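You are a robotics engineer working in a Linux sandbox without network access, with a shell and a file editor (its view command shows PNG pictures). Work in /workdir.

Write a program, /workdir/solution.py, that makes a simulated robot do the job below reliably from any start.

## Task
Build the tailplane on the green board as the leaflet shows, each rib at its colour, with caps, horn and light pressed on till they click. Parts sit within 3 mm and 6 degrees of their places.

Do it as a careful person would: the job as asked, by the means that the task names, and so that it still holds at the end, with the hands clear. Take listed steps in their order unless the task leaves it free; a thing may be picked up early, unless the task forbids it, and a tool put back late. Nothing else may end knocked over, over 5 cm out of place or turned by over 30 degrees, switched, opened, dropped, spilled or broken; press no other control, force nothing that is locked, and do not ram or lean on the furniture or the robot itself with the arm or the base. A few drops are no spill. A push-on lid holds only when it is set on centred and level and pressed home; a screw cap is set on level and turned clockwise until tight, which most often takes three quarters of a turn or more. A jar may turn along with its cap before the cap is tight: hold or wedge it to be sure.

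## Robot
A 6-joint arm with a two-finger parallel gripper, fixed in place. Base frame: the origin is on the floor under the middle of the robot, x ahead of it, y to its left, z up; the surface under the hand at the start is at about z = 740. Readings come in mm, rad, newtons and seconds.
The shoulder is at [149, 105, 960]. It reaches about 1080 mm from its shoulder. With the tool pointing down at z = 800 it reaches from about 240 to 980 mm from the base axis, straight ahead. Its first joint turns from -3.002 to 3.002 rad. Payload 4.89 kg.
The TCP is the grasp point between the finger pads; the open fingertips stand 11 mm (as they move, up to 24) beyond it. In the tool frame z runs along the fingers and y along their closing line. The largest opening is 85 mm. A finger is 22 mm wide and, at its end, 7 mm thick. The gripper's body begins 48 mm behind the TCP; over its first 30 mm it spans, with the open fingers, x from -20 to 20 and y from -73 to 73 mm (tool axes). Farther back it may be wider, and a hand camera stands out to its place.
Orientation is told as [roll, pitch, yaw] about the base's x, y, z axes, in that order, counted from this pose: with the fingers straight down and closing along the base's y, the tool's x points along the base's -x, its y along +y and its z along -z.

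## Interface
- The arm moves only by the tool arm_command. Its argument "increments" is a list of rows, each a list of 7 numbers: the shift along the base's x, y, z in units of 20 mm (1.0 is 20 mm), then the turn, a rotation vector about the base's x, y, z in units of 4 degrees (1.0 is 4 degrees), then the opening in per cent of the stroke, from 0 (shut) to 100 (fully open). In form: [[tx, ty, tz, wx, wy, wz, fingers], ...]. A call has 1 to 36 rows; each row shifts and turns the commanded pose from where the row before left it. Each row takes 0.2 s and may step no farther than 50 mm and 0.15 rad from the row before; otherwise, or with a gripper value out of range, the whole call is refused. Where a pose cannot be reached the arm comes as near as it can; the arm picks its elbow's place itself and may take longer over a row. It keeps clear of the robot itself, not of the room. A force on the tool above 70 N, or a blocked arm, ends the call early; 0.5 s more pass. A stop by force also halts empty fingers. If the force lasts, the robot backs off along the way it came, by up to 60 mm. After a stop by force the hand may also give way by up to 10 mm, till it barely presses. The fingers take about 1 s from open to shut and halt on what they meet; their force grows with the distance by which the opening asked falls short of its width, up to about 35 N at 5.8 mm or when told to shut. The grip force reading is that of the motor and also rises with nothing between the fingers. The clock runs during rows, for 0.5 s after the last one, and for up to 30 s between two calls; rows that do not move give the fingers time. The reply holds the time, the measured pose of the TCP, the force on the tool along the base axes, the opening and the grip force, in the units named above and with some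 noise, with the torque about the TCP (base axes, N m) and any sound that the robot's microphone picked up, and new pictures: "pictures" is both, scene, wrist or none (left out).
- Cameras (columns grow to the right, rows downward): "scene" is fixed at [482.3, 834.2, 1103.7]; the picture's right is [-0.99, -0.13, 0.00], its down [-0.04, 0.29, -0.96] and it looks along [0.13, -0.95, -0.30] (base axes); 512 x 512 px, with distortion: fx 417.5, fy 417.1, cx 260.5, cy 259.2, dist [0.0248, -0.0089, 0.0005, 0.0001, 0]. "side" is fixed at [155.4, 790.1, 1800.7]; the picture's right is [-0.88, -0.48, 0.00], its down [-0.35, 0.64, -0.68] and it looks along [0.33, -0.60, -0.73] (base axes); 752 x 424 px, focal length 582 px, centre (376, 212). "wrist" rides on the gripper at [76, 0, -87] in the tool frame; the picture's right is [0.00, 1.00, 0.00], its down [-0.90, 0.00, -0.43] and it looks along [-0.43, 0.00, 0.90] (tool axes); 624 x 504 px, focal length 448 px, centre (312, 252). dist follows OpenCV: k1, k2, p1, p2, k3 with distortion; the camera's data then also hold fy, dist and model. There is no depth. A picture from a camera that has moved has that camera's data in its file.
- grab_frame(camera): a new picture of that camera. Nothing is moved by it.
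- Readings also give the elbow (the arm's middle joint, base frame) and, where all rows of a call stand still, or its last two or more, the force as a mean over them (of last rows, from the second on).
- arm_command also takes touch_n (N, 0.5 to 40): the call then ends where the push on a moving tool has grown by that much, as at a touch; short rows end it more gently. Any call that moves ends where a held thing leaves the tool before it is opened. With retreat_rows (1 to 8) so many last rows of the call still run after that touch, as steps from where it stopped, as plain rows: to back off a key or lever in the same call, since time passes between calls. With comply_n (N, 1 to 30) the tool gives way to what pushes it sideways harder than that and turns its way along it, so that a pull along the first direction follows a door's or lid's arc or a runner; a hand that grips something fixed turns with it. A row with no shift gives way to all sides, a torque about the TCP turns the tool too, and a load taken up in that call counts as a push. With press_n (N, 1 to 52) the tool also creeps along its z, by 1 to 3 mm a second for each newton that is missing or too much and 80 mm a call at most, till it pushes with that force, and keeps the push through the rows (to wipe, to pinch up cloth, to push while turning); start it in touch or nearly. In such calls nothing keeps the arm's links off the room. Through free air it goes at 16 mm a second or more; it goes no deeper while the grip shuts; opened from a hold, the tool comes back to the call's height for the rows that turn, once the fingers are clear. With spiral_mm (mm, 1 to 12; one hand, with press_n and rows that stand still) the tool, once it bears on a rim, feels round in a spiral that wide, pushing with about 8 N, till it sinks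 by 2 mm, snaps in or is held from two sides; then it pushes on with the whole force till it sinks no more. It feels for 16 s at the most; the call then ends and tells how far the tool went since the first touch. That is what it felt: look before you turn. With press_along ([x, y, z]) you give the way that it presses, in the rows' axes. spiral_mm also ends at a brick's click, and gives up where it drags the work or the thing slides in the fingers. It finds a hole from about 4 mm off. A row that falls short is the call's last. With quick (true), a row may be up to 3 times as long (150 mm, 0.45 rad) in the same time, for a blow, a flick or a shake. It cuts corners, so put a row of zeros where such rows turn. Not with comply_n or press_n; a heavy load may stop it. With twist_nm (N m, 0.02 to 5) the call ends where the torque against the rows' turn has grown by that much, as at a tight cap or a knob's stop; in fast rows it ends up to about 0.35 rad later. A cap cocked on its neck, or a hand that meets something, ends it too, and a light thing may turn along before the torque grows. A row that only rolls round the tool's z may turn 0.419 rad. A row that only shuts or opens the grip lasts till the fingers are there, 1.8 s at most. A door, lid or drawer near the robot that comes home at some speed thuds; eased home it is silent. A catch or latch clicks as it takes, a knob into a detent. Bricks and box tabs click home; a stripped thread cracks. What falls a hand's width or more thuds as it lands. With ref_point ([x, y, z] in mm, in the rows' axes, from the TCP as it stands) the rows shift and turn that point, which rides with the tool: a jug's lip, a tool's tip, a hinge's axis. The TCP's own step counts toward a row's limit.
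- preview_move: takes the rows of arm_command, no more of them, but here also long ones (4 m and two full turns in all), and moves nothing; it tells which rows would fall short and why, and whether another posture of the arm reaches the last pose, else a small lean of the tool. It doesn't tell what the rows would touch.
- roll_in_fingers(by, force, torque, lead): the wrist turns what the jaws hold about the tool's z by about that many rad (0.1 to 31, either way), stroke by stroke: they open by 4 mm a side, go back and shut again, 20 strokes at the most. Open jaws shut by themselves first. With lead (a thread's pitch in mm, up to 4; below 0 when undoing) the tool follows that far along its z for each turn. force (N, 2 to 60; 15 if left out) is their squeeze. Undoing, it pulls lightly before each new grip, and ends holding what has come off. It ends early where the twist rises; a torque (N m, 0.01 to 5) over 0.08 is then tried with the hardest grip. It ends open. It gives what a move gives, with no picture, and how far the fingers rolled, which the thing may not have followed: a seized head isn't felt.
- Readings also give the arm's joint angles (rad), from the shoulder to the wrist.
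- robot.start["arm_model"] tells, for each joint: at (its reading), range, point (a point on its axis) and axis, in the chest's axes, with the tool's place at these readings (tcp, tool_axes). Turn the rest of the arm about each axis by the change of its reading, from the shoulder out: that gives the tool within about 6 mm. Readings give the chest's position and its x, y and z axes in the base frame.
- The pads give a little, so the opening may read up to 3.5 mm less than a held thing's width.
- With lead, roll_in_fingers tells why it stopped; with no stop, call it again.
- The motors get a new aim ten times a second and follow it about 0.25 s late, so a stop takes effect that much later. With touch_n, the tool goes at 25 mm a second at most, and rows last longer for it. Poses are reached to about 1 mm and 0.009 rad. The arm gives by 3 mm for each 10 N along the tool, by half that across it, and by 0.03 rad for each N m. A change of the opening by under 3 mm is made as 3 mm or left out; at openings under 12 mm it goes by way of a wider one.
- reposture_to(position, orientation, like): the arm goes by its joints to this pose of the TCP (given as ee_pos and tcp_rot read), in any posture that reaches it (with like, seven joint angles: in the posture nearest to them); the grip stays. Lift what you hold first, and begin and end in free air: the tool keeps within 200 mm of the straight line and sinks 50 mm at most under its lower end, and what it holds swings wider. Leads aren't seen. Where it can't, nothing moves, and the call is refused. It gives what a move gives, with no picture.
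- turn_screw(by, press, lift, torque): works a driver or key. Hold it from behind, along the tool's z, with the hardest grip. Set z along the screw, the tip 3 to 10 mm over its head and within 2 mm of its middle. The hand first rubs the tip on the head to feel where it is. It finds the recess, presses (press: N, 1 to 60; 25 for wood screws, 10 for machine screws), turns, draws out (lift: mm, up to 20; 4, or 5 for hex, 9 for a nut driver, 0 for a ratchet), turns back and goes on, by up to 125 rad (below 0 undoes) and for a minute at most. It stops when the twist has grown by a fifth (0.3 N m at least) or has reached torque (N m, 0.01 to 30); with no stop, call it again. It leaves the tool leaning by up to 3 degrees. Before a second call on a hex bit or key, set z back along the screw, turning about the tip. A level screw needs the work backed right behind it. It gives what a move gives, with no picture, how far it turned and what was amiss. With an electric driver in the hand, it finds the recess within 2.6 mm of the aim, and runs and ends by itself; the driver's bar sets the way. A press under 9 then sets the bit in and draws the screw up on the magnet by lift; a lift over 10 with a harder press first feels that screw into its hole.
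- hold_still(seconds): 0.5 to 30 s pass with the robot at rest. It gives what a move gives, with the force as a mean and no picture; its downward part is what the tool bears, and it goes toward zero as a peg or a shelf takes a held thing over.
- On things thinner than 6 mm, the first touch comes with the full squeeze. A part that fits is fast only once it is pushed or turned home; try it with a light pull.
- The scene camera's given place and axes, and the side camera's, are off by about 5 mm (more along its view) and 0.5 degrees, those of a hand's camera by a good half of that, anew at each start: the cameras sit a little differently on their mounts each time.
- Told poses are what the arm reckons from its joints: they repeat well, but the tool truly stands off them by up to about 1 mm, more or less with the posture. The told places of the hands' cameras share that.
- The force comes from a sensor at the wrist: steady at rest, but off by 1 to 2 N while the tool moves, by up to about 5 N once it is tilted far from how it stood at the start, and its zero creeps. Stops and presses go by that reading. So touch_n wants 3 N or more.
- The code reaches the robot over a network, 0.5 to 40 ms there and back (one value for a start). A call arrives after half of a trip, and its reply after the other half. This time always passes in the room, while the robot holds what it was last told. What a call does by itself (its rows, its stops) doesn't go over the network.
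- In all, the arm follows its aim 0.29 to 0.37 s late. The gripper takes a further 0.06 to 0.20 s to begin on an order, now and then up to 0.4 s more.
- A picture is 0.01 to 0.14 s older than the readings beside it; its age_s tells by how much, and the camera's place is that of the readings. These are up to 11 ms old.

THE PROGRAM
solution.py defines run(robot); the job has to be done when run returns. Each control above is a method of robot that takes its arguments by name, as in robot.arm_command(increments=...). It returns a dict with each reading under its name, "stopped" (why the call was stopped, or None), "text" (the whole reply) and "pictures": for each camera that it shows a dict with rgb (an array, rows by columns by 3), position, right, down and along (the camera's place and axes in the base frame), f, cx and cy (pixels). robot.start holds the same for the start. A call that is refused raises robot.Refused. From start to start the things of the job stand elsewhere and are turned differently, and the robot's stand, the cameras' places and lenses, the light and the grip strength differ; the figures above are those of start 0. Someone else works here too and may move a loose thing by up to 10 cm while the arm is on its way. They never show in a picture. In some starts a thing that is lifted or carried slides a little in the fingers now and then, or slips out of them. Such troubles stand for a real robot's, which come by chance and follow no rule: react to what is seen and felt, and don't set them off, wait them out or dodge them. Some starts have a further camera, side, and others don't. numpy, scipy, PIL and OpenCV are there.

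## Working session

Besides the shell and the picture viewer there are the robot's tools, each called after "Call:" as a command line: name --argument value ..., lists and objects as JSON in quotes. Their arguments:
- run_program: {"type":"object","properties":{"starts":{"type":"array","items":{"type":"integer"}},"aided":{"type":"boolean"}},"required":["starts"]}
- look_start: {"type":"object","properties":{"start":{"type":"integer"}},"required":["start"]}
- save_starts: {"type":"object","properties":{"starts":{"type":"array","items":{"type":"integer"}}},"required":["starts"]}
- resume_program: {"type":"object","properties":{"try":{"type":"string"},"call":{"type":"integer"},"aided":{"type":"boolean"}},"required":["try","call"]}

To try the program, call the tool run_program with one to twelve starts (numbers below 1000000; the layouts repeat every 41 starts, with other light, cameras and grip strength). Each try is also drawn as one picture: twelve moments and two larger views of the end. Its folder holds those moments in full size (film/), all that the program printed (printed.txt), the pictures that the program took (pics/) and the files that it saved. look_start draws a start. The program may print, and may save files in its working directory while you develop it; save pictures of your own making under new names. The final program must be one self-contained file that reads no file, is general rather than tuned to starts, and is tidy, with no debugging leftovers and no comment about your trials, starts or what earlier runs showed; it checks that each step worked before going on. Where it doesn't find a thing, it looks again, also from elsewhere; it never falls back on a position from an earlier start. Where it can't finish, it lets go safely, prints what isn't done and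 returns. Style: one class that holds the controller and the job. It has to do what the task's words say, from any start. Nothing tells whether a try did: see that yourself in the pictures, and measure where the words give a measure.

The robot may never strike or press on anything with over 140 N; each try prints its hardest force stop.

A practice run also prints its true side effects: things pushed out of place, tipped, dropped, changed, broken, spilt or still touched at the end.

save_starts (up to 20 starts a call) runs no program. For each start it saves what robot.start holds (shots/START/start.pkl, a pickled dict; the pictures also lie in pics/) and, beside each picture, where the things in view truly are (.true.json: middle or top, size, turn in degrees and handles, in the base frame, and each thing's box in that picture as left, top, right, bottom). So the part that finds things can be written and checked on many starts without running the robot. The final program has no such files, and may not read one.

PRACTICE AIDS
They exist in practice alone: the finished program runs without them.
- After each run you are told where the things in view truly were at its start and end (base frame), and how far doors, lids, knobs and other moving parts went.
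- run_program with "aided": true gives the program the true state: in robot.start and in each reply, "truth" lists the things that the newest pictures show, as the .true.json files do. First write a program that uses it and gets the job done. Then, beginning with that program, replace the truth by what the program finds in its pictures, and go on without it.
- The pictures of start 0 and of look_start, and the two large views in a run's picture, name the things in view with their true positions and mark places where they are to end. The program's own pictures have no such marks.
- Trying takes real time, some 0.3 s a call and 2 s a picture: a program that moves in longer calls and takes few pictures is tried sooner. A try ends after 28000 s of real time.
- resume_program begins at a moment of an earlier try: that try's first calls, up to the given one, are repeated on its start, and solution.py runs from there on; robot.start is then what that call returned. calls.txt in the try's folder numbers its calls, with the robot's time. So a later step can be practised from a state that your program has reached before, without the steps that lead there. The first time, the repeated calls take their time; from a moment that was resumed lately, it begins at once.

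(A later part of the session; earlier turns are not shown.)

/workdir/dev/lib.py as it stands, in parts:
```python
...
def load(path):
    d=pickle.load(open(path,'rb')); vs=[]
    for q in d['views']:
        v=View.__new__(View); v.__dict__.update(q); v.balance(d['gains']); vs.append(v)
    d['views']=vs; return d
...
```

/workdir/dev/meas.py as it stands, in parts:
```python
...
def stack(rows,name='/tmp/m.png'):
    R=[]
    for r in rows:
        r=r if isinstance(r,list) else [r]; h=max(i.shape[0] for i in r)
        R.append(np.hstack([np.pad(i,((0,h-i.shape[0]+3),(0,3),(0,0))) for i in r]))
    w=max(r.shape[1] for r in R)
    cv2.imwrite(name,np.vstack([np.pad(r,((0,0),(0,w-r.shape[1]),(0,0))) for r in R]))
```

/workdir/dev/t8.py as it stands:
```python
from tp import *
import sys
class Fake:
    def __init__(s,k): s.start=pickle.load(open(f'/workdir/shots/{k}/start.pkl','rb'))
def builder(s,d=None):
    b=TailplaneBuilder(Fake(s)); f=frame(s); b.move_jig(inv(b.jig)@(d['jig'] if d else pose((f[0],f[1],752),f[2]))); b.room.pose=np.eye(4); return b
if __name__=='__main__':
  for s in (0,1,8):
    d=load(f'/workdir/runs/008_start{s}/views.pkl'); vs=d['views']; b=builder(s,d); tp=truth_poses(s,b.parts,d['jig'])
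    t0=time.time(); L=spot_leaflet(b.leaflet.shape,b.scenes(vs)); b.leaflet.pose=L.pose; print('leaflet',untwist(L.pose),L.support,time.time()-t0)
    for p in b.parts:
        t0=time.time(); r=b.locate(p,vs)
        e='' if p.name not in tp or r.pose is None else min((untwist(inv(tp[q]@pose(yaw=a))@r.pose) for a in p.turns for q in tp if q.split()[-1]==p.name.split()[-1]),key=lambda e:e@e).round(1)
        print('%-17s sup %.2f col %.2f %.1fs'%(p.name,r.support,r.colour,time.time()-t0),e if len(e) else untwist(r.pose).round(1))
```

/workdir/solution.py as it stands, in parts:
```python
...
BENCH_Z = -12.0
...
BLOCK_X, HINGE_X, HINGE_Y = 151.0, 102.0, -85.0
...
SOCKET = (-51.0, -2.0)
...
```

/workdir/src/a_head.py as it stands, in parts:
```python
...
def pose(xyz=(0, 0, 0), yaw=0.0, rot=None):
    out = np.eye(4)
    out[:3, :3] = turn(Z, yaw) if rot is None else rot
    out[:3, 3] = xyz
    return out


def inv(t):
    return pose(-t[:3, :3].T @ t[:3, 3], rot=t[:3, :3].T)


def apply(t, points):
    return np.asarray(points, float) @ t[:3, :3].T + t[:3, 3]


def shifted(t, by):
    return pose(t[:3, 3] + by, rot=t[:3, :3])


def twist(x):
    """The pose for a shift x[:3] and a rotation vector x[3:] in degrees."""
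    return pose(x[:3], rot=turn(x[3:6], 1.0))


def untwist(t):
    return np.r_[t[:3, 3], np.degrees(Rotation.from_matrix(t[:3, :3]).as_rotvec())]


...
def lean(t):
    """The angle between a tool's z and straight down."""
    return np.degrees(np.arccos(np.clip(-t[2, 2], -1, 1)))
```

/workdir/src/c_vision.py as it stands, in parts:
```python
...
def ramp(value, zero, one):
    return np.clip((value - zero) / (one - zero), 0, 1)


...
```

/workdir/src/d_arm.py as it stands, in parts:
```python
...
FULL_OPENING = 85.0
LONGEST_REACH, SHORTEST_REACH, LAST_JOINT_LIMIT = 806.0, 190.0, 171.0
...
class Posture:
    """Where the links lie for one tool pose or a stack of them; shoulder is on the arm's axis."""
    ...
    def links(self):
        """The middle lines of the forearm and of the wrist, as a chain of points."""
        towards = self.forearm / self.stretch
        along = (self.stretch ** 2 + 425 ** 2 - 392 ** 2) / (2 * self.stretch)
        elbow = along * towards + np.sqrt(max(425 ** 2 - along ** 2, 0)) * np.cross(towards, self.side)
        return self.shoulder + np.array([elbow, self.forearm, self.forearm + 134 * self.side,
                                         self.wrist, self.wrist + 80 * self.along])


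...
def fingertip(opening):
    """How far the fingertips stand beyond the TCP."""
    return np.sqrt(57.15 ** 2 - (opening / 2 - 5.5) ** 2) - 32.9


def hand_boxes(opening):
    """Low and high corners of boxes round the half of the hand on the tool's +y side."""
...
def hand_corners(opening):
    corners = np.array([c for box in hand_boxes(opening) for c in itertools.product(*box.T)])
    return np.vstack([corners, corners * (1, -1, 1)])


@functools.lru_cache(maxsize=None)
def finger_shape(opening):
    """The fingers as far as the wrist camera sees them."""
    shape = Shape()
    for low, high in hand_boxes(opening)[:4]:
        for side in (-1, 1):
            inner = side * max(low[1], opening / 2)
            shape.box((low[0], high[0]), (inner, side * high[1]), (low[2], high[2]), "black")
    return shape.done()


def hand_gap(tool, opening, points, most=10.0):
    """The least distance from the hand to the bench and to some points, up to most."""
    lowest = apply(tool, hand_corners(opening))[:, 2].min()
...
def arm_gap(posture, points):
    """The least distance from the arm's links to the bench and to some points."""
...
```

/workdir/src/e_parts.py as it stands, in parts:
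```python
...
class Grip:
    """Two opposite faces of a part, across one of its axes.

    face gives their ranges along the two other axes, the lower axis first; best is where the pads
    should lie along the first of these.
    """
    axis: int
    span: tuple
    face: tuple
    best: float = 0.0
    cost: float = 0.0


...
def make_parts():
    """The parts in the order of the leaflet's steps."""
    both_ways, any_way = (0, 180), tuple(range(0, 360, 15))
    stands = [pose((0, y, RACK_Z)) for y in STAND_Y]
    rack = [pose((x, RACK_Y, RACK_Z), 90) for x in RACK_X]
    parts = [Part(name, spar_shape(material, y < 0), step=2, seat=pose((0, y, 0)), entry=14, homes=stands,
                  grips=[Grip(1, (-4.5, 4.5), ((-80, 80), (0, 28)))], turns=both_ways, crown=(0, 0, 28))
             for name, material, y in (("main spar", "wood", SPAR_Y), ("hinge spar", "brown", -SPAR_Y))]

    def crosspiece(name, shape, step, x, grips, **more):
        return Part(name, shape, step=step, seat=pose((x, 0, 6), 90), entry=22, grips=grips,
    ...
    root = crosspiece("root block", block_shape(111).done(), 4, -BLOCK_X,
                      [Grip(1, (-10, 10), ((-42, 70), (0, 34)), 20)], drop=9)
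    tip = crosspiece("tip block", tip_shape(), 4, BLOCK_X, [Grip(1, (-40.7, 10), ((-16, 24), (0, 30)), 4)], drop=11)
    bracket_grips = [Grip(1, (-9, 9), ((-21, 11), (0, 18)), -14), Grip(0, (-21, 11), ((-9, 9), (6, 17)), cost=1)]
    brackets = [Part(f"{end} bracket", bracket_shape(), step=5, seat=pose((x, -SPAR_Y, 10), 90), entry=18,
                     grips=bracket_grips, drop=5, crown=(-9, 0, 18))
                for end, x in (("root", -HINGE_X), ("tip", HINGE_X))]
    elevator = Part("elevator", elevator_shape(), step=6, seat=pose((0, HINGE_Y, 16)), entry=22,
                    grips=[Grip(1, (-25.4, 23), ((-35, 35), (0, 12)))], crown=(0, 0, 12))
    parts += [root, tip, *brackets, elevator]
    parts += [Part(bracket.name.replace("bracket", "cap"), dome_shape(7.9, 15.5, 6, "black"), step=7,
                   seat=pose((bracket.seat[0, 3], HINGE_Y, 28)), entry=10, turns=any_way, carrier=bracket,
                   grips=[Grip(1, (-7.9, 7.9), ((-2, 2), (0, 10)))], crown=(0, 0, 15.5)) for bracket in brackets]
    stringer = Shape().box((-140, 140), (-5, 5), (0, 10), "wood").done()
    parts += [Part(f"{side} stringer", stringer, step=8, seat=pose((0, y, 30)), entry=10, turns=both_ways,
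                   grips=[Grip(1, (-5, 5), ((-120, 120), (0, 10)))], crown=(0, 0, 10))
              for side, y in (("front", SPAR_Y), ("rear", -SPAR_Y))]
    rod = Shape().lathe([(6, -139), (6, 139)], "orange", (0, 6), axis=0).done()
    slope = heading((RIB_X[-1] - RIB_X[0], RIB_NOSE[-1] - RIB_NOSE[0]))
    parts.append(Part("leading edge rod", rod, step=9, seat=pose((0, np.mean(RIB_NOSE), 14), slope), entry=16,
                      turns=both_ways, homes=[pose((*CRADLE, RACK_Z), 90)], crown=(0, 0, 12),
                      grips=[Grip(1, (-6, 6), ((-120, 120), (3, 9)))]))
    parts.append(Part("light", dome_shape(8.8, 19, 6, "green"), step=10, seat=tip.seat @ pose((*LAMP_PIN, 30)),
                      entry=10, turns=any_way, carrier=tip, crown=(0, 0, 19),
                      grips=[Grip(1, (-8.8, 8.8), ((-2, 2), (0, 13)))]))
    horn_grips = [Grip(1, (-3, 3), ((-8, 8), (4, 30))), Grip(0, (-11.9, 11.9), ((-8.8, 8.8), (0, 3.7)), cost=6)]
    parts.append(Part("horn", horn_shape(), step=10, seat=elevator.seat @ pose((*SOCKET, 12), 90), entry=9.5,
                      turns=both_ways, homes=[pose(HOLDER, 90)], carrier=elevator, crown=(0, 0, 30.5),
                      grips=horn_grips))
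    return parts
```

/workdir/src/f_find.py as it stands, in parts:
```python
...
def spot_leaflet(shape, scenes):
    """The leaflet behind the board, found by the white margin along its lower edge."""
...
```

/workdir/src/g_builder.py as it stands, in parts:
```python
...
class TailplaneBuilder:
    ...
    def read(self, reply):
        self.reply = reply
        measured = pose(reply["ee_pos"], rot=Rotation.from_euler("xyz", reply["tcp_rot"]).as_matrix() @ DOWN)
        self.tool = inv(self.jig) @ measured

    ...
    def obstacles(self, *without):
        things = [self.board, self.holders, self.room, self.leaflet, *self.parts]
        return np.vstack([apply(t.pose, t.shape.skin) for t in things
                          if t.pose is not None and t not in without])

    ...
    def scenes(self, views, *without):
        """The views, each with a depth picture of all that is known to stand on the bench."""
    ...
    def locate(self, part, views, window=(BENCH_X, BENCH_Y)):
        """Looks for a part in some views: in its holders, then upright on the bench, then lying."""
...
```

```bash
cd /workdir && python - <<'EOF'
import re
s=open('src/e_parts.py').read()
s=s.replace('''    face gives their ranges along the two other axes, the lower axis first; best is where the pads
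    should lie along the first of these.
    """
    axis: int
    span: tuple
    face: tuple
    best: float = 0.0
    cost: float = 0.0
''','''    face gives their ranges along the two other axes, the lower axis first.  Along the first of
    these, best is where the pads should lie, and landmarks are where something shows how far a
    long part has slid.
    """
    axis: int
    span: tuple
    face: tuple
    best: float = 0.0
    cost: float = 0.0
    landmarks: tuple = ()

    @property
    def width(self):
        return self.span[1] - self.span[0]

    @functools.cached_property
    def holds(self):
        """Tool poses in the part's frame with enough of the pads on the faces, and their costs."""
        closing, plane = np.eye(3)[self.axis], np.delete(np.eye(3), self.axis, 0)
        low, high = np.array(self.face, float).T
        centre = np.array([np.clip(self.best, low[0], high[0]), high[1]])
        spots = [centre[i] + step * np.arange(np.ceil((low[i] - 14 - centre[i]) / step), (high[i] + 14 - centre[i]) / step)
                 for i, step in enumerate((np.clip((high[0] - low[0]) / 20, 2, 8), 1.5))]
        tips = np.array(list(itertools.product(*spots)))
        pad = np.mgrid[-10:11:2, -23:0:2].reshape(2, -1).T
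        ample = min(330, 0.9 * np.minimum(high - low, 22).prod())
        poses, costs = [], []
        for angle in np.radians(np.arange(0, 360, 10)):
            across, along = np.array([[np.cos(angle), np.sin(angle)], [np.sin(angle), -np.cos(angle)]])
            points = tips[:, None] + pad @ np.array([across, along])
            cover = ramp(np.minimum(points - low, high - points), -1, 1).prod(-1)
            share = np.minimum(4 * cover.sum(1) / ample, 1)
            keep = share > 0.33
            contact = np.einsum("ij,ijk->ik", cover[keep], points[keep]) / cover[keep].sum(1)[:, None]
            cost = (self.cost + 14 * (1 - share[keep]) ** 2 + 0.04 * np.abs(contact[:, 0] - self.best)
                    + 0.3 * np.abs((contact - tips[keep]) @ across))
            for side in (closing, -closing):
                tool = np.tile(pose(rot=np.c_[np.cross(side, along @ plane), side, along @ plane]), (len(cost), 1, 1))
                tool[:, :3, 3] = (tips[keep] - fingertip(self.width) * along) @ plane + closing * np.mean(self.span)
                marks = np.c_[self.landmarks, [high[1]] * len(self.landmarks)] @ plane
                ahead = (marks - tool[:, None, :3, 3]) @ tool[0, :3, 0]
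                unseen = len(marks) > 0 and ~np.any((ahead > 28) & (ahead < 70), axis=1)
                poses.append(tool)
                costs.append(cost + 8 * unseen)
        return np.vstack(poses), np.concatenate(costs)
''')
s=s.replace("tuple(range(0, 360, 15))","tuple(range(0, 360, 30))")
s=s.replace("grips=[Grip(1, (-25.4, 23), ((-35, 35), (0, 12)))]","grips=[Grip(1, (-25.4, 23), ((-35, 60), (0, 12)), landmarks=(SOCKET[0], HINGE_X))]")
s=s.replace("grips=[Grip(1, (-5, 5), ((-120, 120), (0, 10)))]","grips=[Grip(1, (-5, 5), ((-120, 120), (0, 10)), landmarks=(-140, 140))]")
s=s.replace("grips=[Grip(1, (-6, 6), ((-120, 120), (3, 9)))]","grips=[Grip(1, (-6, 6), ((-120, 120), (3, 9)), landmarks=(-139, 139))]")
open('src/e_parts.py','w').write(s)
EOF
git init -q . 2>/dev/null; mv src/g_builder.py src/h_builder.py
cat > src/g_plan.py <<'EOF'
# ---------------------------------------------------------------- planning a grasp

@dataclass
class Stance:
    """How the hand stands at one end of a carry, with its opening when it is not gripping."""
    cost: float = np.inf
    opening: float = FULL_OPENING
    drop: float = 0.0
    index: int = 0


@dataclass
class Plan:
    """A carry: hold is the tool's pose in the part's frame, grasp the same before the fingers shut."""
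    cost: float = np.inf
    grip: Grip = None
    hold: np.ndarray = None
    grasp: np.ndarray = None
    opening: float = FULL_OPENING
    goal: np.ndarray = None
    final: bool = True


class Site:
    """A part in some pose among the things round it, as a place for the hand to stand."""

    def __init__(self, shape, place, points, shoulder, margins, drop=0.0):
        self.shoulder, self.margins, self.drops = shoulder, margins, np.arange(0, drop + 0.1, 1.5)
        self.own = apply(place, shape.skin)
        self.tall = points[points[:, 2] > 70]
        self.points = points[np.all((points > self.own.min(0) - 210) & (points < self.own.max(0) + 250), axis=1)]

    def rough_costs(self, tools, width):
        """Costs of a stack of tool poses as far as they don't depend on the things round about."""
        costs = np.full(tools.shape[:-2], np.inf)
        upright = (tools[..., 2, 2] < -0.3) & (np.abs(tools[..., 2, 1]) < 0.6)
        tools = tools[upright]
        lowest = (tools[:, 2, :3] @ hand_corners(width).T).min(1) + tools[:, 2, 3] - BENCH_Z
        lifted = tools.copy()
        lifted[:, 2, 3] += 100
        posture = Posture(tools, self.shoulder)
        possible = posture.reachable & Posture(lifted, self.shoulder).reachable & (lowest > 1.2)
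        leaning = np.degrees(np.arccos(np.minimum(-tools[:, 2, 2], 1)))
        costs[upright] = np.where(possible, 0.08 * leaning + 0.001 * leaning ** 2 + 0.004 * np.abs(posture.roll)
                                  + 4 * ramp(np.abs(posture.roll), 158, LAST_JOINT_LIMIT), np.inf)
        return costs

    def stance(self, tool, width):
        """The opening, and the height to let go at, that leave the hand the most room."""
        best = Stance()
        if arm_gap(Posture(tool, self.shoulder), self.tall) < 0:
            return best
        for drop in self.drops:
            higher = shifted(tool, Z * drop)
            shut = hand_gap(higher, width, self.points, 5) if 0.5 * drop < best.cost else 0
            if shut < 1.4:
                continue
            points = np.vstack([self.points, self.own + Z * drop])
            for rank, margin in enumerate(self.margins):
                opening, gap = min(width + 2 * margin, FULL_OPENING), shut
                for height in (0, 8, 20, 40):
                    cost = 0.5 * drop + 0.3 * rank + max(0, 4 - gap) ** 1.5
                    if gap > 0.8 and cost < best.cost:
                        gap = min(gap, hand_gap(shifted(higher, Z * height), opening, points, 5))
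                if gap > 0.8 and cost < best.cost:
                    best = Stance(cost, opening, drop)
        return best

    def best_stance(self, tools, costs, width, limit):
        """The best stance among some tool poses with their rough costs, if it is below a limit."""
        best = Stance(limit)
        for index in np.argsort(costs):
            if costs[index] >= best.cost - 0.2:
                break
            stance = self.stance(tools[index], width)
            if stance.cost + costs[index] < best.cost:
                best = Stance(stance.cost + costs[index], stance.opening, stance.drop, index)
        return best if best.cost < limit else Stance()


PICK_MARGINS, SKEW_MARGINS, RELEASE_MARGINS = (7, 4.5, 2.5), (16, 11), (4.2, 2)


def plan_carry(part, start, goal, points, shoulder, drop=0.0, skewed=False, limit=60.0):
    """The cheapest way to take a part from one pose to another in a single grasp.

    A skewed grasp lets the fingers turn the part as they shut, which reaches farther.
    """
    source = Site(part.shape, start, points, shoulder, SKEW_MARGINS if skewed else PICK_MARGINS)
    target = Site(part.shape, goal, points, shoulder, RELEASE_MARGINS, drop)
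    turns = np.array([pose(yaw=yaw) for yaw in part.turns])
    best = Plan(limit)
    for grip in part.grips:
        holds, costs = grip.holds
        pads = pose(Z * (fingertip(grip.width) - 5))
        skews = [pads @ twist((0, 0, -2, tip, 0, spin)) @ inv(pads) for tip, spin in
                 itertools.product((-20, -10, 0, 10, 20), (-20, 0, 20))] if skewed else [np.eye(4)]
        places = goal @ turns @ holds[:, None]
        place_costs = target.rough_costs(places, grip.width)
        useful = np.flatnonzero(costs + place_costs.min(1) < best.cost)
        grasps = (turns[:, None] @ holds[useful, None, None] @ np.array(skews)).reshape(
            len(useful), len(turns) * len(skews), 4, 4)
        pick_costs = (source.rough_costs(start @ grasps, grip.width)
                      + np.tile([0.2 * np.linalg.norm(untwist(skew)[3:]) for skew in skews], len(turns)))
        bounds = costs[useful] + pick_costs.min(1) + place_costs[useful].min(1)
        for rank, k in enumerate(np.argsort(bounds)):
            if bounds[k] >= best.cost - 0.3 - 0.01 * rank or rank > 1500:
                break
            i = useful[k]
            place = target.best_stance(places[i], place_costs[i], grip.width,
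                                       best.cost - costs[i] - pick_costs[k].min())
            pick = source.best_stance(start @ grasps[k], pick_costs[k], grip.width, best.cost - costs[i] - place.cost)
            if pick.cost < np.inf:
                picked = turns[pick.index // len(skews)]
                best = Plan(costs[i] + pick.cost + place.cost, grip, picked @ holds[i], grasps[k, pick.index],
                            pick.opening, goal @ turns[place.index] @ inv(picked))
    return best if best.grip else Plan()


EOF
cat > dev/t9.py <<'EOF'
from t8 import *
import sys
def show(b,p,pl,t0):
    if pl.grip is None: print('%-17s NO PLAN %.1fs'%(p.name,time.time()-t0),untwist(p.pose)); return
    st=Site(p.shape,pl.goal,b.obstacles(p),b.shoulder,RELEASE_MARGINS,p.drop).stance(pl.goal@pl.hold,pl.grip.width)
    tip=apply(pl.hold,Z*fingertip(pl.grip.width))
    print('%-17s cost %.1f w %.0f open %.0f tip'%(p.name,pl.cost,pl.grip.width,pl.opening),tip,'cam',pl.hold[:3,0].round(1),'lean %.0f %.0f'%(lean(p.pose@pl.grasp),lean(pl.goal@pl.hold)),'roll %.0f %.0f'%(Posture(p.pose@pl.grasp,b.shoulder).roll,Posture(pl.goal@pl.hold,b.shoulder).roll),'rel %.0f drop %.1f c %.1f  %.1fs'%(st.opening,st.drop,st.cost,time.time()-t0))
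def detected(s):
    import os
    f=f'/workdir/dev/det{s}.pkl'; d=load(f'/workdir/runs/008_start{s}/views.pkl'); b=builder(s,d)
    if not os.path.exists(f):
        vs=d['views']; b.leaflet.pose=spot_leaflet(b.leaflet.shape,b.scenes(vs)).pose
        for p in b.parts: b.locate(p,vs)
        pickle.dump([t.pose for t in [b.leaflet]+b.parts],open(f,'wb'))
    for t,q in zip([b.leaflet]+b.parts,pickle.load(open(f,'rb'))): t.pose=q
    return b
if __name__=='__main__':
  for s in map(int,sys.argv[1:]):
    b=detected(s); print('==',s)
    for p in b.parts:
        t0=time.time(); pl=plan_carry(p,p.pose,p.seat,b.obstacles(p),b.shoulder,p.drop)
        if pl.grip is None: pl=plan_carry(p,p.pose,p.seat,b.obstacles(p),b.shoulder,p.drop,True)
        show(b,p,pl,t0); p.pose=p.seat
EOF
cd dev && python t9.py 0 8
```

```text
== 0
main spar         cost 0.5 w 9 open 23 tip [ 0.  0. 13.] cam [-1.  0.  0.] lean 0 0 roll 60 70 rel 17 drop 0.0 c 0.0  0.3s
hinge spar        cost 0.5 w 9 open 23 tip [ 0.  0. 13.] cam [-1.  0.  0.] lean 0 0 roll 62 68 rel 17 drop 0.0 c 0.0  0.3s
red rib           cost 0.1 w 6 open 20 tip [ 8.  0. 13.] cam [-1.  0.  0.] lean 0 0 roll 13 -9 rel 14 drop 0.0 c 0.0  0.8s
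yellow rib        cost 0.1 w 6 open 20 tip [ 8.  0. 13.] cam [-1.  0.  0.] lean 0 0 roll 1 -14 rel 14 drop 0.0 c 0.0  0.5s
green rib         cost 0.2 w 6 open 20 tip [ 8.  0. 13.] cam [-1.  0.  0.] lean 0 0 roll 21 -18 rel 14 drop 0.0 c 0.0  0.5s
blue rib          cost 0.2 w 6 open 20 tip [ 8.  0. 13.] cam [-1.  0.  0.] lean 0 0 roll 9 -23 rel 14 drop 0.0 c 0.0  0.5s
black rib         cost 0.2 w 6 open 20 tip [ 8.  0. 13.] cam [-1.  0.  0.] lean 0 0 roll 17 -27 rel 14 drop 0.0 c 0.0  0.5s
white rib         cost 0.1 w 6 open 20 tip [ 8.  0. 19.] cam [-1.  0.  0.] lean 0 0 roll 5 -30 rel 14 drop 0.0 c 0.0  0.1s
root block        cost 11.8 w 20 open 34 tip [20.  0. 22.] cam [-1.  0.  0.] lean 0 0 roll -164 -7 rel 24 drop 7.5 c 8.9  22.1s
tip block         cost 11.8 w 51 open 65 tip [  4.   -15.35  19.5 ] cam [-1.  0.  0.] lean 0 0 roll 5 -33 rel 55 drop 10.5 c 10.4  26.5s
root bracket      cost 2.9 w 32 open 46 tip [-5.  0.  8.] cam [0. 1. 0.] lean 0 0 roll 79 77 rel 40 drop 0.0 c 1.1  47.5s
tip bracket       cost 2.9 w 32 open 46 tip [-5.  0.  8.] cam [0. 1. 0.] lean 0 0 roll 97 59 rel 40 drop 0.0 c 1.1  23.2s
elevator          cost 0.9 w 48 open 62 tip [ 0.  -1.2  3. ] cam [-1.  0.  0.] lean 0 0 roll -51 66 rel 57 drop 0.0 c 0.0  0.4s
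root cap          cost 1.8 w 16 open 30 tip [0. 0. 4.] cam [-0. -1.  0.] lean 0 0 roll -41 -14 rel 24 drop 0.0 c 0.0  1.2s
tip cap           cost 1.6 w 16 open 30 tip [0. 0. 4.] cam [-0.9 -0.5  0. ] lean 0 0 roll 11 -3 rel 24 drop 0.0 c 0.0  1.2s
front stringer    cost 7.2 w 10 open 15 tip [-96.    0.    2.5] cam [-1.  0.  0.] lean 0 0 roll -45 78 rel 18 drop 0.0 c 0.0  1.6s
rear stringer     cost 4.9 w 10 open 24 tip [-96.    0.    2.5] cam [-1.  0.  0.] lean 0 0 roll -55 77 rel 18 drop 0.0 c 0.0  0.5s
leading edge rod  cost 9.8 w 12 open 26 tip [ 0.  0. -3.] cam [-1.  0.  0.] lean 0 0 roll -45 77 rel 20 drop 0.0 c 0.0  10.0s
light             cost 3.1 w 18 open 32 tip [-5.2 -3.   4. ] cam [-0.9 -0.5  0. ] lean 0 0 roll 7 -124 rel 26 drop 0.0 c 0.0  0.7s
horn              NO PLAN 39.1s [ 309.13 -188.81   -2.57  100.55  -21.27  -17.16]
== 8
main spar         cost 0.6 w 9 open 23 tip [ 0.  0. 13.] cam [-1.  0.  0.] lean 0 0 roll 67 74 rel 17 drop 0.0 c 0.0  0.4s
hinge spar        cost 0.7 w 9 open 23 tip [0. 0. 4.] cam [-1.  0.  0.] lean 0 0 roll 90 72 rel 17 drop 0.0 c 0.0  0.7s
red rib           cost 0.1 w 6 open 20 tip [ 8.  0. 13.] cam [-1.  0.  0.] lean 0 0 roll 10 -8 rel 14 drop 0.0 c 0.0  0.9s
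yellow rib        cost 0.0 w 6 open 20 tip [ 8.  0. 13.] cam [-1.  0.  0.] lean 0 0 roll 1 -11 rel 14 drop 0.0 c 0.0  0.6s
green rib         cost 0.1 w 6 open 20 tip [ 8.  0. 13.] cam [-1.  0.  0.] lean 0 0 roll 16 -15 rel 14 drop 0.0 c 0.0  0.6s
blue rib          cost 0.1 w 6 open 20 tip [ 8.  0. 13.] cam [-1.  0.  0.] lean 0 0 roll 7 -18 rel 14 drop 0.0 c 0.0  0.6s
black rib         cost 0.1 w 6 open 20 tip [ 8.  0. 13.] cam [-1.  0.  0.] lean 0 0 roll 13 -22 rel 14 drop 0.0 c 0.0  0.5s
white rib         cost 0.1 w 6 open 20 tip [ 8.  0. 19.] cam [-1.  0.  0.] lean 0 0 roll 4 -25 rel 14 drop 0.0 c 0.0  0.1s
root block        NO PLAN 98.1s [-407.01   39.7   -11.97    0.     -0.01 -101.34]
tip block         cost 12.3 w 51 open 65 tip [  4.   -15.35  19.5 ] cam [1. 0. 0.] lean 0 0 roll 24 152 rel 55 drop 10.5 c 10.4  26.8s
root bracket      cost 2.8 w 32 open 46 tip [-5.  0.  8.] cam [0. 1. 0.] lean 0 0 roll -51 80 rel 40 drop 0.0 c 1.1  21.7s
tip bracket       cost 2.9 w 32 open 46 tip [-5.  0.  8.] cam [0. 1. 0.] lean 0 0 roll 84 65 rel 40 drop 0.0 c 1.1  17.5s
elevator          cost 14.5 w 48 open 62 tip [42.75 -1.2   7.5 ] cam [ 0.9  0.  -0.5] lean 30 30 roll -37 -125 rel 57 drop 0.0 c 0.0  0.4s
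root cap          cost 1.6 w 16 open 30 tip [0. 0. 4.] cam [-0.5 -0.9  0. ] lean 0 0 roll -4 -11 rel 24 drop 0.0 c 0.0  1.4s
tip cap           cost 1.7 w 16 open 30 tip [0. 0. 4.] cam [-0. -1.  0.] lean 0 0 roll -30 4 rel 24 drop 0.0 c 0.0  1.8s
front stringer    cost 4.7 w 10 open 24 tip [-96.    0.    2.5] cam [-1.  0.  0.] lean 0 0 roll -40 80 rel 18 drop 0.0 c 0.0  1.1s
rear stringer     cost 7.1 w 10 open 15 tip [-96.    0.    2.5] cam [-1.  0.  0.] lean 0 0 roll -38 80 rel 18 drop 0.0 c 0.0  1.6s
leading edge rod  cost 8.5 w 12 open 26 tip [ 0.   0.  -1.5] cam [-1.  0.  0.] lean 0 0 roll -38 81 rel 20 drop 0.0 c 0.0  8.7s
light             cost 1.1 w 18 open 32 tip [0. 0. 4.] cam [-0.5 -0.9  0. ] lean 0 0 roll -17 62 rel 26 drop 0.0 c 0.0  0.5s
horn              NO PLAN 33.3s [ 294.6  -215.13   -2.61   82.49   71.3    57.52]
```

```bash
cd /workdir && python - <<'EOF'
s=open('src/d_arm.py').read()
s=s.replace('''@functools.lru_cache(maxsize=None)
def finger_shape''','''@functools.lru_cache(maxsize=None)
def hand_points(opening):
    """Points on those faces of the hand that can meet something from above."""
    points = []
    for (low, high), spacing in zip(hand_boxes(opening), (4, 4, 6, 8, 9, 9, 9)):
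        grid = np.array(list(itertools.product(
            *[np.linspace(a, b, int(np.ceil((b - a) / spacing)) + 1) for a, b in zip(low, high)])))
        points.append(grid[(grid[:, 0] == low[0]) | (grid[:, 0] == high[0]) | (grid[:, 2] == high[2])])
    return np.vstack(points + [p * (1, -1, 1) for p in points]).astype(np.float32)


@functools.lru_cache(maxsize=None)
def finger_shape''')
s=s.replace('''        along = (self.stretch ** 2 + 425 ** 2 - 392 ** 2) / (2 * self.stretch)
        elbow''','''        along = (self.stretch ** 2 + 425 ** 2 - 392 ** 2) / (2 * self.stretch)
        elbow''')
open('src/d_arm.py','w').write(s)
s=open('src/e_parts.py').read()
s=s.replace("np.clip((high[0] - low[0]) / 20, 2, 8)","np.clip((high[0] - low[0]) / 10, 2, 5)")
s=s.replace("(ahead < 70)","(ahead < 75)").replace("costs + 8 * unseen","XX").replace("cost + 8 * unseen","cost + 12 * unseen")
s=s.replace("+ 0.3 * np.abs((contact - tips[keep]) @ across))","+ np.abs((contact - tips[keep]) @ np.c_[across, along]) @ (0.3, 0.02))")
s=s.replace("grips=horn_grips))","grips=horn_grips, drop=5))")
open('src/e_parts.py','w').write(s)
EOF
cat > src/g_plan.py <<'EOF'
# ---------------------------------------------------------------- planning a grasp

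GAPS = np.array([1.0, 1.5, 2.0, 3.0, 4.0])
GAP_COSTS = np.array([5.0, 3.5, 2.2, 0.7, 0.0])
PICK_MARGINS = {7.0: 0.0, 4.5: 0.4, 2.7: 0.8}
SKEW_MARGINS = {16.0: 0.0, 11.0: 2.0}
RELEASE_MARGINS = {4.2: 0.0, 2.0: 0.6}


class Relief:
    """The heights of the things round a spot, grown by each of GAPS."""
    CELL = 0.5

    def __init__(self, points, low, high):
        self.low, self.size = np.float32(low[:2]), np.ceil((high - low)[:2] / self.CELL).astype(int)
        cells = np.round((points[:, :2] - self.low) / self.CELL).astype(int)
        inside = np.all((cells >= 0) & (cells < self.size), axis=1)
        heights = np.full(self.size, BENCH_Z, np.float32)
        np.maximum.at(heights, tuple(cells[inside].T), points[inside, 2].astype(np.float32))
        heights = cv2.morphologyEx(heights, cv2.MORPH_CLOSE, np.ones((9, 9)))
        discs = [cv2.getStructuringElement(cv2.MORPH_ELLIPSE, (2 * int(gap / self.CELL) + 1,) * 2) for gap in GAPS]
        self.top = heights.max() + GAPS[-1]
        self.grown = [cv2.dilate(heights, disc).ravel() + np.float32(0.5 + 0.55 * gap) for disc, gap in zip(discs, GAPS)]

    def spare(self, tools, opening):
        """For each tool pose and each gap, how far the hand could sink and still keep that gap."""
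        tools, points = np.float32(tools), hand_points(opening)
        z = tools[:, 2, :3] @ points.T + tools[:, 2, 3:]
        near = z.min(0, initial=np.inf) < max(self.top, z.min(initial=np.inf) + 1)
        z, points = z[:, near], points[near]
        row, col = (np.clip(((tools[:, i, :3] @ points.T + (tools[:, i, 3:] - self.low[i])) / self.CELL + 0.5)
                            .astype(np.int32), 0, self.size[i] - 1) for i in (0, 1))
        cells = row * self.size[1] + col
        return np.stack([(z - grown[cells]).min(1, initial=np.inf) for grown in self.grown], 1)


class Site:
    """A part's pose among the things round it, as a place for the hand to come down to.

    margins gives the cost of each gap between the open fingers and the part; drop is the greatest
    height from which the part may be let go.
    """

    def __init__(self, shape, place, points, shoulder, margins, drop=0.0):
        self.shoulder, self.margins, self.drops = shoulder, margins, np.arange(0, drop + 0.1, 1.0)
        own = apply(place, shape.skin)
        window = own.min(0) - 200, own.max(0) + 200
        self.tall = points[points[:, 2] > 70]
        self.others = Relief(points, *window)
        self.everything = self.others if margins is RELEASE_MARGINS else Relief(np.vstack([points, own]), *window)

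    def rough_costs(self, tools, width):
        """The costs of a stack of tool poses as far as they don't depend on the things round about."""
        costs = np.full(tools.shape[:-2], np.inf)
        upright = (tools[..., 2, 2] < -0.3) & (np.abs(tools[..., 2, 1]) < 0.6)
        tools = tools[upright]
        lowest = (tools[:, 2, :3] @ hand_corners(width).T).min(1) + tools[:, 2, 3] + self.drops[-1]
        lifted = tools.copy()
        lifted[:, 2, 3] += 100
        posture = Posture(tools, self.shoulder)
        possible = posture.reachable & Posture(lifted, self.shoulder).reachable & (lowest > BENCH_Z + 1.2)
        leaning = np.degrees(np.arccos(np.minimum(-tools[:, 2, 2], 1)))
        costs[upright] = np.where(possible, 0.08 * leaning + 0.001 * leaning ** 2 + 0.004 * np.abs(posture.roll)
                                  + 4 * ramp(np.abs(posture.roll), 158, LAST_JOINT_LIMIT), np.inf)
        return costs

    def stances(self, tools, width):
        """For each tool pose, the least cost for want of room, and the opening and drop that give it."""
        table = np.full((len(tools), len(self.margins), len(self.drops)), np.inf)
        shut = self.others.spare(tools, width)
        some = shut[:, 1] + self.drops[-1] > 0
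        openings = np.minimum(width + 2 * np.array(list(self.margins)), FULL_OPENING)
        for i, (opening, cost) in enumerate(zip(openings, self.margins.values())):
            deep = tools[some] @ pose(Z * max(0, fingertip(width) - fingertip(opening)))
            spare = np.minimum(shut[some], self.everything.spare(deep, opening))
            table[some, i] = (np.where(spare[..., None] + self.drops > 0, GAP_COSTS[:, None], np.inf).min(1)
                              + cost + 0.5 * self.drops)
        table = table.reshape(len(tools), table[:1].size)
        margin, drop = np.divmod(table.argmin(1), len(self.drops))
        return table.min(1), openings[margin], self.drops[drop]

    def choose(self, tools, rough, width, limits):
        """For each row of tool poses, the cost, column and opening of the best one below the row's limit."""
        worth = rough < limits[:, None]
        costs, openings = np.full((2, *rough.shape), np.inf)
        if worth.any():
            costs[worth], openings[worth], _ = self.stances(tools[worth], width)
        best = np.arange(len(rough)), (costs + rough).argmin(1)
        return (costs + rough)[best], best[1], openings[best]

    def admits(self, tool):
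        posture = Posture(tool, self.shoulder)
        return posture.reachable and arm_gap(posture, self.tall) >= 0


@dataclass
class Plan:
    """A carry: hold is the tool's pose in the part's frame, grasp the same before the fingers shut."""
    cost: float = np.inf
    grip: Grip = None
    hold: np.ndarray = None
    grasp: np.ndarray = None
    opening: float = FULL_OPENING
    goal: np.ndarray = None


def plan_carry(part, start, goal, points, shoulder, skewed=False, limit=60.0):
    """The cheapest way to take a part from one pose to another in a single grasp.

    A skewed grasp lets the fingers turn the part as they shut, which reaches farther.
    """
    source = Site(part.shape, start, points, shoulder, SKEW_MARGINS if skewed else PICK_MARGINS)
    target = Site(part.shape, goal, points, shoulder, RELEASE_MARGINS, part.drop if goal[2, 3] > -9 else 0)
    turns = np.array([pose(yaw=yaw) for yaw in part.turns])
    angles = list(itertools.product((-20, -10, 0, 10, 20), (-20, 0, 20))) if skewed else [(0, 0)]
    best = Plan(limit)
    for grip in part.grips:
        holds, costs = grip.holds
        pads = pose(Z * (fingertip(grip.width) - 5))
        skews = np.array([pads @ twist((0, 0, 0, tip, 0, spin)) @ inv(pads) for tip, spin in angles])
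        places = goal @ turns @ holds[:, None]
        place_costs = target.rough_costs(places, grip.width)
        useful = costs + place_costs.min(1) < best.cost
        holds, costs, places, place_costs = (a[useful] for a in (holds, costs, places, place_costs))
        grasps = (turns[:, None] @ holds[:, None, None] @ skews).reshape(len(holds), len(turns) * len(skews), 4, 4)
        pick_costs = (source.rough_costs(start @ grasps, grip.width)
                      + np.tile(0.2 * np.linalg.norm(angles, axis=1), len(turns)))
        bounds = costs + pick_costs.min(1) + place_costs.min(1)
        order = np.argsort(bounds)
        for batch in np.array_split(order, len(order) * len(turns) // 240 + 1):
            if not len(batch) or bounds[batch[0]] > best.cost - 0.2:
                break
            left = best.cost - costs[batch]
            place, placed, _ = target.choose(places[batch], place_costs[batch], grip.width,
                                             left - pick_costs[batch].min(1))
            pick, picked, opening = source.choose(start @ grasps[batch], pick_costs[batch], grip.width, left - place)
            totals = costs[batch] + place + pick
            for k in np.argsort(totals):
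                if totals[k] >= best.cost:
                    break
                i, spin = batch[k], turns[picked[k] // len(skews)]
                if source.admits(start @ grasps[i, picked[k]]) and target.admits(places[i, placed[k]]):
                    best = Plan(totals[k], grip, spin @ holds[i], grasps[i, picked[k]], opening[k],
                                goal @ turns[placed[k]] @ inv(spin))
    return best if best.grip else Plan()


EOF
cd dev && python - <<'EOF'
s=open('t9.py').read()
s=s.replace("st=Site(p.shape,pl.goal,b.obstacles(p),b.shoulder,RELEASE_MARGINS,p.drop).stance(pl.goal@pl.hold,pl.grip.width)","st=Site(p.shape,pl.goal,b.obstacles(p),b.shoulder,RELEASE_MARGINS,p.drop).stances((pl.goal@pl.hold)[None],pl.grip.width)")
s=s.replace("(st.opening,st.drop,st.cost,","(st[1][0],st[2][0],st[0][0],").replace(",p.drop)\n        if",")\n        if").replace("b.shoulder,p.drop,True","b.shoulder,True")
s=s.replace("show(b,p,pl,t0); p.pose=p.seat","show(b,p,pl,t0)\n        if p.name=='horn':\n            t0=time.time(); show(b,p,plan_carry(p,p.pose,p.homes[0],b.obstacles(p),b.shoulder),t0)\n        p.pose=p.seat")
open('t9.py','w').write(s)
EOF
python t9.py 0 8
```

```text
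== 0
main spar         cost 0.7 w 9 open 23 tip [ 0.  0. 13.] cam [-1.  0.  0.] lean 0 0 roll 60 70 rel 17 drop 0.0 c 0.0  0.8s
hinge spar        cost 0.7 w 9 open 23 tip [ 0.  0. 13.] cam [-1.  0.  0.] lean 0 0 roll 62 68 rel 17 drop 0.0 c 0.0  0.7s
red rib           cost 0.2 w 6 open 20 tip [ 8.  0. 19.] cam [-1.  0.  0.] lean 0 0 roll 13 -9 rel 14 drop 0.0 c 0.0  0.4s
yellow rib        cost 0.2 w 6 open 20 tip [ 8.  0. 19.] cam [-1.  0.  0.] lean 0 0 roll 1 -14 rel 14 drop 0.0 c 0.0  0.2s
green rib         cost 0.3 w 6 open 20 tip [ 8.  0. 19.] cam [-1.  0.  0.] lean 0 0 roll 21 -18 rel 14 drop 0.0 c 0.0  0.3s
blue rib          cost 0.3 w 6 open 20 tip [ 8.  0. 19.] cam [-1.  0.  0.] lean 0 0 roll 9 -23 rel 14 drop 0.0 c 0.0  0.2s
black rib         cost 0.3 w 6 open 20 tip [ 8.  0. 19.] cam [-1.  0.  0.] lean 0 0 roll 17 -27 rel 14 drop 0.0 c 0.0  0.2s
white rib         cost 0.3 w 6 open 20 tip [ 8.  0. 19.] cam [-1.  0.  0.] lean 0 0 roll 5 -30 rel 14 drop 0.0 c 0.0  0.2s
root block        cost 12.0 w 20 open 34 tip [20.  0. 28.] cam [-1.  0.  0.] lean 0 0 roll -164 -7 rel 28 drop 9.0 c 4.5  0.7s
tip block         NO PLAN 0.9s [-425.6    70.26  -12.02   -0.     -0.     98.82]
root bracket      cost 2.5 w 32 open 46 tip [-5.   0.   9.5] cam [0. 1. 0.] lean 0 0 roll 79 77 rel 40 drop 0.0 c 0.0  0.6s
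tip bracket       cost 2.5 w 32 open 46 tip [-5.   0.   9.5] cam [0. 1. 0.] lean 0 0 roll 97 59 rel 40 drop 0.0 c 0.0  0.3s
elevator          cost 1.0 w 48 open 62 tip [ 0.  -1.2  3. ] cam [-1.  0.  0.] lean 0 0 roll -51 66 rel 57 drop 0.0 c 0.0  0.5s
root cap          cost 1.8 w 16 open 30 tip [0. 0. 4.] cam [-0. -1.  0.] lean 0 0 roll -41 -14 rel 24 drop 0.0 c 0.0  0.4s
tip cap           cost 1.7 w 16 open 30 tip [0. 0. 4.] cam [-0.9 -0.5  0. ] lean 0 0 roll 11 -3 rel 24 drop 0.0 c 0.0  0.4s
front stringer    cost 7.4 w 10 open 19 tip [-95.    0.    2.5] cam [-1.  0.  0.] lean 0 0 roll -45 78 rel 18 drop 0.0 c 0.0  0.7s
rear stringer     cost 5.5 w 10 open 24 tip [-95.    0.    2.5] cam [-1.  0.  0.] lean 0 0 roll -55 77 rel 18 drop 0.0 c 0.0  0.7s
leading edge rod  cost 10.8 w 12 open 26 tip [-105.    0.    6.] cam [-1.   0.  -0.2] lean 10 10 roll -54 89 rel 20 drop 0.0 c 0.0  0.7s
light             cost 3.2 w 18 open 32 tip [-5.2 -3.   4. ] cam [-0.9 -0.5  0. ] lean 0 0 roll 7 -124 rel 26 drop 0.0 c 0.0  0.4s
horn              NO PLAN 0.7s [ 309.13 -188.81   -2.57  100.55  -21.27  -17.16]
horn              NO PLAN 0.1s [ 309.13 -188.81   -2.57  100.55  -21.27  -17.16]
== 8
main spar         cost 0.7 w 9 open 23 tip [ 0.  0. 13.] cam [-1.  0.  0.] lean 0 0 roll 67 74 rel 17 drop 0.0 c 0.0  0.7s
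hinge spar        cost 0.8 w 9 open 23 tip [ 0.  0. 13.] cam [-1.  0.  0.] lean 0 0 roll 90 72 rel 17 drop 0.0 c 0.0  0.7s
red rib           cost 0.2 w 6 open 20 tip [ 8.  0. 19.] cam [-1.  0.  0.] lean 0 0 roll 10 -8 rel 14 drop 0.0 c 0.0  0.4s
yellow rib        cost 0.2 w 6 open 20 tip [ 8.  0. 19.] cam [-1.  0.  0.] lean 0 0 roll 1 -11 rel 14 drop 0.0 c 0.0  0.2s
green rib         cost 0.3 w 6 open 20 tip [ 8.  0. 19.] cam [-1.  0.  0.] lean 0 0 roll 16 -15 rel 14 drop 0.0 c 0.0  0.2s
blue rib          cost 0.3 w 6 open 20 tip [ 8.  0. 19.] cam [-1.  0.  0.] lean 0 0 roll 7 -18 rel 14 drop 0.0 c 0.0  0.2s
black rib         cost 0.3 w 6 open 20 tip [ 8.  0. 19.] cam [-1.  0.  0.] lean 0 0 roll 13 -22 rel 14 drop 0.0 c 0.0  0.2s
white rib         cost 0.3 w 6 open 20 tip [ 8.  0. 19.] cam [-1.  0.  0.] lean 0 0 roll 4 -25 rel 14 drop 0.0 c 0.0  0.2s
root block        NO PLAN 0.9s [-407.01   39.7   -11.97    0.     -0.01 -101.34]
tip block         NO PLAN 0.6s [-407.12   39.83  -12.02    0.01   -0.02 -101.29]
root bracket      cost 2.4 w 32 open 46 tip [-5.   0.   9.5] cam [0. 1. 0.] lean 0 0 roll -51 80 rel 40 drop 0.0 c 0.0  0.5s
tip bracket       cost 2.5 w 32 open 46 tip [-5.   0.   9.5] cam [0. 1. 0.] lean 0 0 roll 84 65 rel 40 drop 0.0 c 0.0  0.2s
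elevator          cost 16.6 w 48 open 62 tip [45.  -1.2  7.5] cam [ 0.9  0.  -0.5] lean 30 30 roll -37 -125 rel 57 drop 0.0 c 0.0  0.4s
root cap          cost 1.7 w 16 open 30 tip [0. 0. 4.] cam [-0.5 -0.9  0. ] lean 0 0 roll -4 -11 rel 24 drop 0.0 c 0.0  0.4s
tip cap           cost 1.8 w 16 open 30 tip [0. 0. 4.] cam [-0. -1.  0.] lean 0 0 roll -30 4 rel 24 drop 0.0 c 0.0  0.4s
front stringer    cost 4.7 w 10 open 24 tip [-95.    0.    2.5] cam [-1.  0.  0.] lean 0 0 roll -40 80 rel 18 drop 0.0 c 0.0  0.7s
rear stringer     cost 7.7 w 10 open 15 tip [-95.    0.    2.5] cam [-1.  0.  0.] lean 0 0 roll -38 79 rel 18 drop 0.0 c 0.0  0.7s
leading edge rod  cost 12.2 w 12 open 26 tip [-105.    0.    6.] cam [-1.   0.  -0.2] lean 10 10 roll -44 90 rel 20 drop 0.0 c 0.0  0.7s
light             cost 1.2 w 18 open 32 tip [0. 0. 4.] cam [-0.5 -0.9  0. ] lean 0 0 roll -17 62 rel 26 drop 0.0 c 0.0  0.4s
horn              NO PLAN 0.7s [ 294.6  -215.13   -2.61   82.49   71.3    57.52]
horn              NO PLAN 0.1s [ 294.6  -215.13   -2.61   82.49   71.3    57.52]
```

```bash
cd /workdir/dev && cat > t10.py <<'EOF'
from t9 import *
b=detected(0)
for p in b.parts[:-1]: p.pose=p.seat
p=b.parts[-1]; pts=b.obstacles(p)
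g=p.grips[1]; H,C=g.holds
src=Site(p.shape,p.pose,pts,b.shoulder,PICK_MARGINS)
print(p.pose)
for name,S,P in (('pick',src,p.pose),('seat',Site(p.shape,p.seat,pts,b.shoulder,RELEASE_MARGINS,5),p.seat),('home',Site(p.shape,p.homes[0],pts,b.shoulder,RELEASE_MARGINS,5),p.homes[0])):
  for yaw in (0,180):
    T=P@pose(yaw=yaw)@H; r=S.rough_costs(T,g.width); ok=np.isfinite(r); c=np.full(len(T),np.inf); c[ok]=S.stances(T[ok],g.width)[0]
    ang=np.round(np.degrees(np.arctan2(H[:,1,2],-H[:,2,2]))).astype(int); side=np.sign(H[:,0,1]).astype(int)
    print(name,yaw,[(int(a),int(s),round(float((c+C)[(ang==a)&(side==s)].min()),1)) for a in np.unique(ang) for s in (-1,1) if np.isfinite(c[(ang==a)&(side==s)]).any()])
    print('   rough',[(int(a),int(s)) for a in np.unique(ang) for s in (-1,1) if np.isfinite(r[(ang==a)&(side==s)]).any()])
EOF
python t10.py; cd ..; python - <<'EOF'
import cv2,numpy as np
ims=[]
for s in (0,1,3,5):
    im=cv2.imread(f'/workdir/shots/{s}/pics/000_scene.png'); ims.append(im)
cv2.imwrite('/tmp/m.png',np.hstack(ims))
EOF
```

```text
[[   0.91   -0.09   -0.4   309.13]
 [  -0.4    -0.19   -0.89 -188.81]
 [   0.      0.98   -0.21   -2.57]
 [   0.      0.      0.      1.  ]]
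pick 0 [(-140, -1, 19.7), (-140, 1, 19.7), (-130, -1, 19.7), (-130, 1, 19.7), (-120, -1, 20.9), (-120, 1, 20.9), (-110, -1, 20.3), (-110, 1, 20.3), (-100, -1, 19.8), (-100, 1, 19.8), (-60, -1, 20.6), (-60, 1, 20.6)]
   rough [(-160, -1), (-150, -1), (-150, 1), (-140, -1), (-140, 1), (-130, -1), (-130, 1), (-120, -1), (-120, 1), (-110, -1), (-110, 1), (-100, -1), (-100, 1), (-90, -1), (-90, 1), (-80, -1), (-80, 1), (-70, -1), (-70, 1), (-60, -1), (-60, 1), (-50, 1), (-40, 1)]
pick 180 [(60, -1, 20.6), (60, 1, 20.6), (100, -1, 19.8), (100, 1, 19.8), (110, -1, 20.3), (110, 1, 20.3), (120, -1, 20.9), (120, 1, 20.9), (130, -1, 19.7), (130, 1, 19.7), (140, -1, 19.7), (140, 1, 19.7)]
   rough [(40, -1), (50, -1), (60, -1), (60, 1), (70, -1), (70, 1), (80, -1), (80, 1), (90, -1), (90, 1), (100, -1), (100, 1), (110, -1), (110, 1), (120, -1), (120, 1), (130, -1), (130, 1), (140, -1), (140, 1), (150, -1), (150, 1), (160, 1)]
seat 0 [(-60, -1, 14.6), (-50, -1, 14.6), (-50, 1, 14.6), (-40, -1, 14.3), (-40, 1, 14.3), (-30, -1, 13.3), (-30, 1, 13.3), (-20, -1, 11.8), (-20, 1, 11.8), (-10, -1, 8.6), (-10, 1, 8.6), (0, -1, 7.7), (0, 1, 7.7), (10, -1, 8.6), (10, 1, 8.6), (20, -1, 11.8), (20, 1, 11.8), (30, -1, 13.3), (30, 1, 13.3), (40, -1, 14.3), (40, 1, 14.3), (50, 1, 14.6), (60, 1, 18.8)]
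   rough [(-70, -1), (-60, -1), (-60, 1), (-50, -1), (-50, 1), (-40, -1), (-40, 1), (-30, -1), (-30, 1), (-20, -1), (-20, 1), (-10, -1), (-10, 1), (0, -1), (0, 1), (10, -1), (10, 1), (20, -1), (20, 1), (30, -1), (30, 1), (40, -1), (40, 1), (50, -1), (50, 1), (60, -1), (60, 1), (70, 1)]
seat 180 [(-60, -1, 18.8), (-50, -1, 14.6), (-40, -1, 14.3), (-40, 1, 14.3), (-30, -1, 13.3), (-30, 1, 13.3), (-20, -1, 11.8), (-20, 1, 11.8), (-10, -1, 8.6), (-10, 1, 8.6), (0, -1, 7.7), (0, 1, 7.7), (10, -1, 8.6), (10, 1, 8.6), (20, -1, 11.8), (20, 1, 11.8), (30, -1, 13.3), (30, 1, 13.3), (40, -1, 14.3), (40, 1, 14.3), (50, -1, 14.6), (50, 1, 14.6), (60, 1, 14.6)]
   rough [(-70, -1), (-60, -1), (-60, 1), (-50, -1), (-50, 1), (-40, -1), (-40, 1), (-30, -1), (-30, 1), (-20, -1), (-20, 1), (-10, -1), (-10, 1), (0, -1), (0, 1), (10, -1), (10, 1), (20, -1), (20, 1), (30, -1), (30, 1), (40, -1), (40, 1), (50, -1), (50, 1), (60, -1), (60, 1), (70, 1)]
home 0 [(-60, -1, 13.2), (-50, -1, 14.6), (-50, 1, 14.6), (-40, -1, 14.3), (-40, 1, 14.3), (-30, -1, 13.3), (-30, 1, 13.3), (-20, -1, 11.8), (-20, 1, 11.8), (-10, -1, 8.6), (-10, 1, 8.6), (0, -1, 7.7), (0, 1, 7.7), (10, -1, 8.6), (10, 1, 8.6), (20, -1, 11.8), (20, 1, 11.8), (30, -1, 13.3), (30, 1, 13.3), (40, -1, 14.3), (40, 1, 14.3), (50, -1, 14.6), (50, 1, 14.6), (60, 1, 13.2)]
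   rough [(-60, -1), (-50, -1), (-50, 1), (-40, -1), (-40, 1), (-30, -1), (-30, 1), (-20, -1), (-20, 1), (-10, -1), (-10, 1), (0, -1), (0, 1), (10, -1), (10, 1), (20, -1), (20, 1), (30, -1), (30, 1), (40, -1), (40, 1), (50, -1), (50, 1), (60, 1)]
home 180 [(-60, -1, 13.2), (-50, -1, 14.6), (-50, 1, 14.6), (-40, -1, 14.3), (-40, 1, 14.3), (-30, -1, 13.3), (-30, 1, 13.3), (-20, -1, 11.8), (-20, 1, 11.8), (-10, -1, 8.6), (-10, 1, 8.6), (0, -1, 7.7), (0, 1, 7.7), (10, -1, 8.6), (10, 1, 8.6), (20, -1, 11.8), (20, 1, 11.8), (30, -1, 13.3), (30, 1, 13.3), (40, -1, 14.3), (40, 1, 14.3), (50, -1, 14.6), (50, 1, 14.6), (60, 1, 13.2)]
   rough [(-60, -1), (-50, -1), (-50, 1), (-40, -1), (-40, 1), (-30, -1), (-30, 1), (-20, -1), (-20, 1), (-10, -1), (-10, 1), (0, -1), (0, 1), (10, -1), (10, 1), (20, -1), (20, 1), (30, -1), (30, 1), (40, -1), (40, 1), (50, -1), (50, 1), (60, 1)]
```

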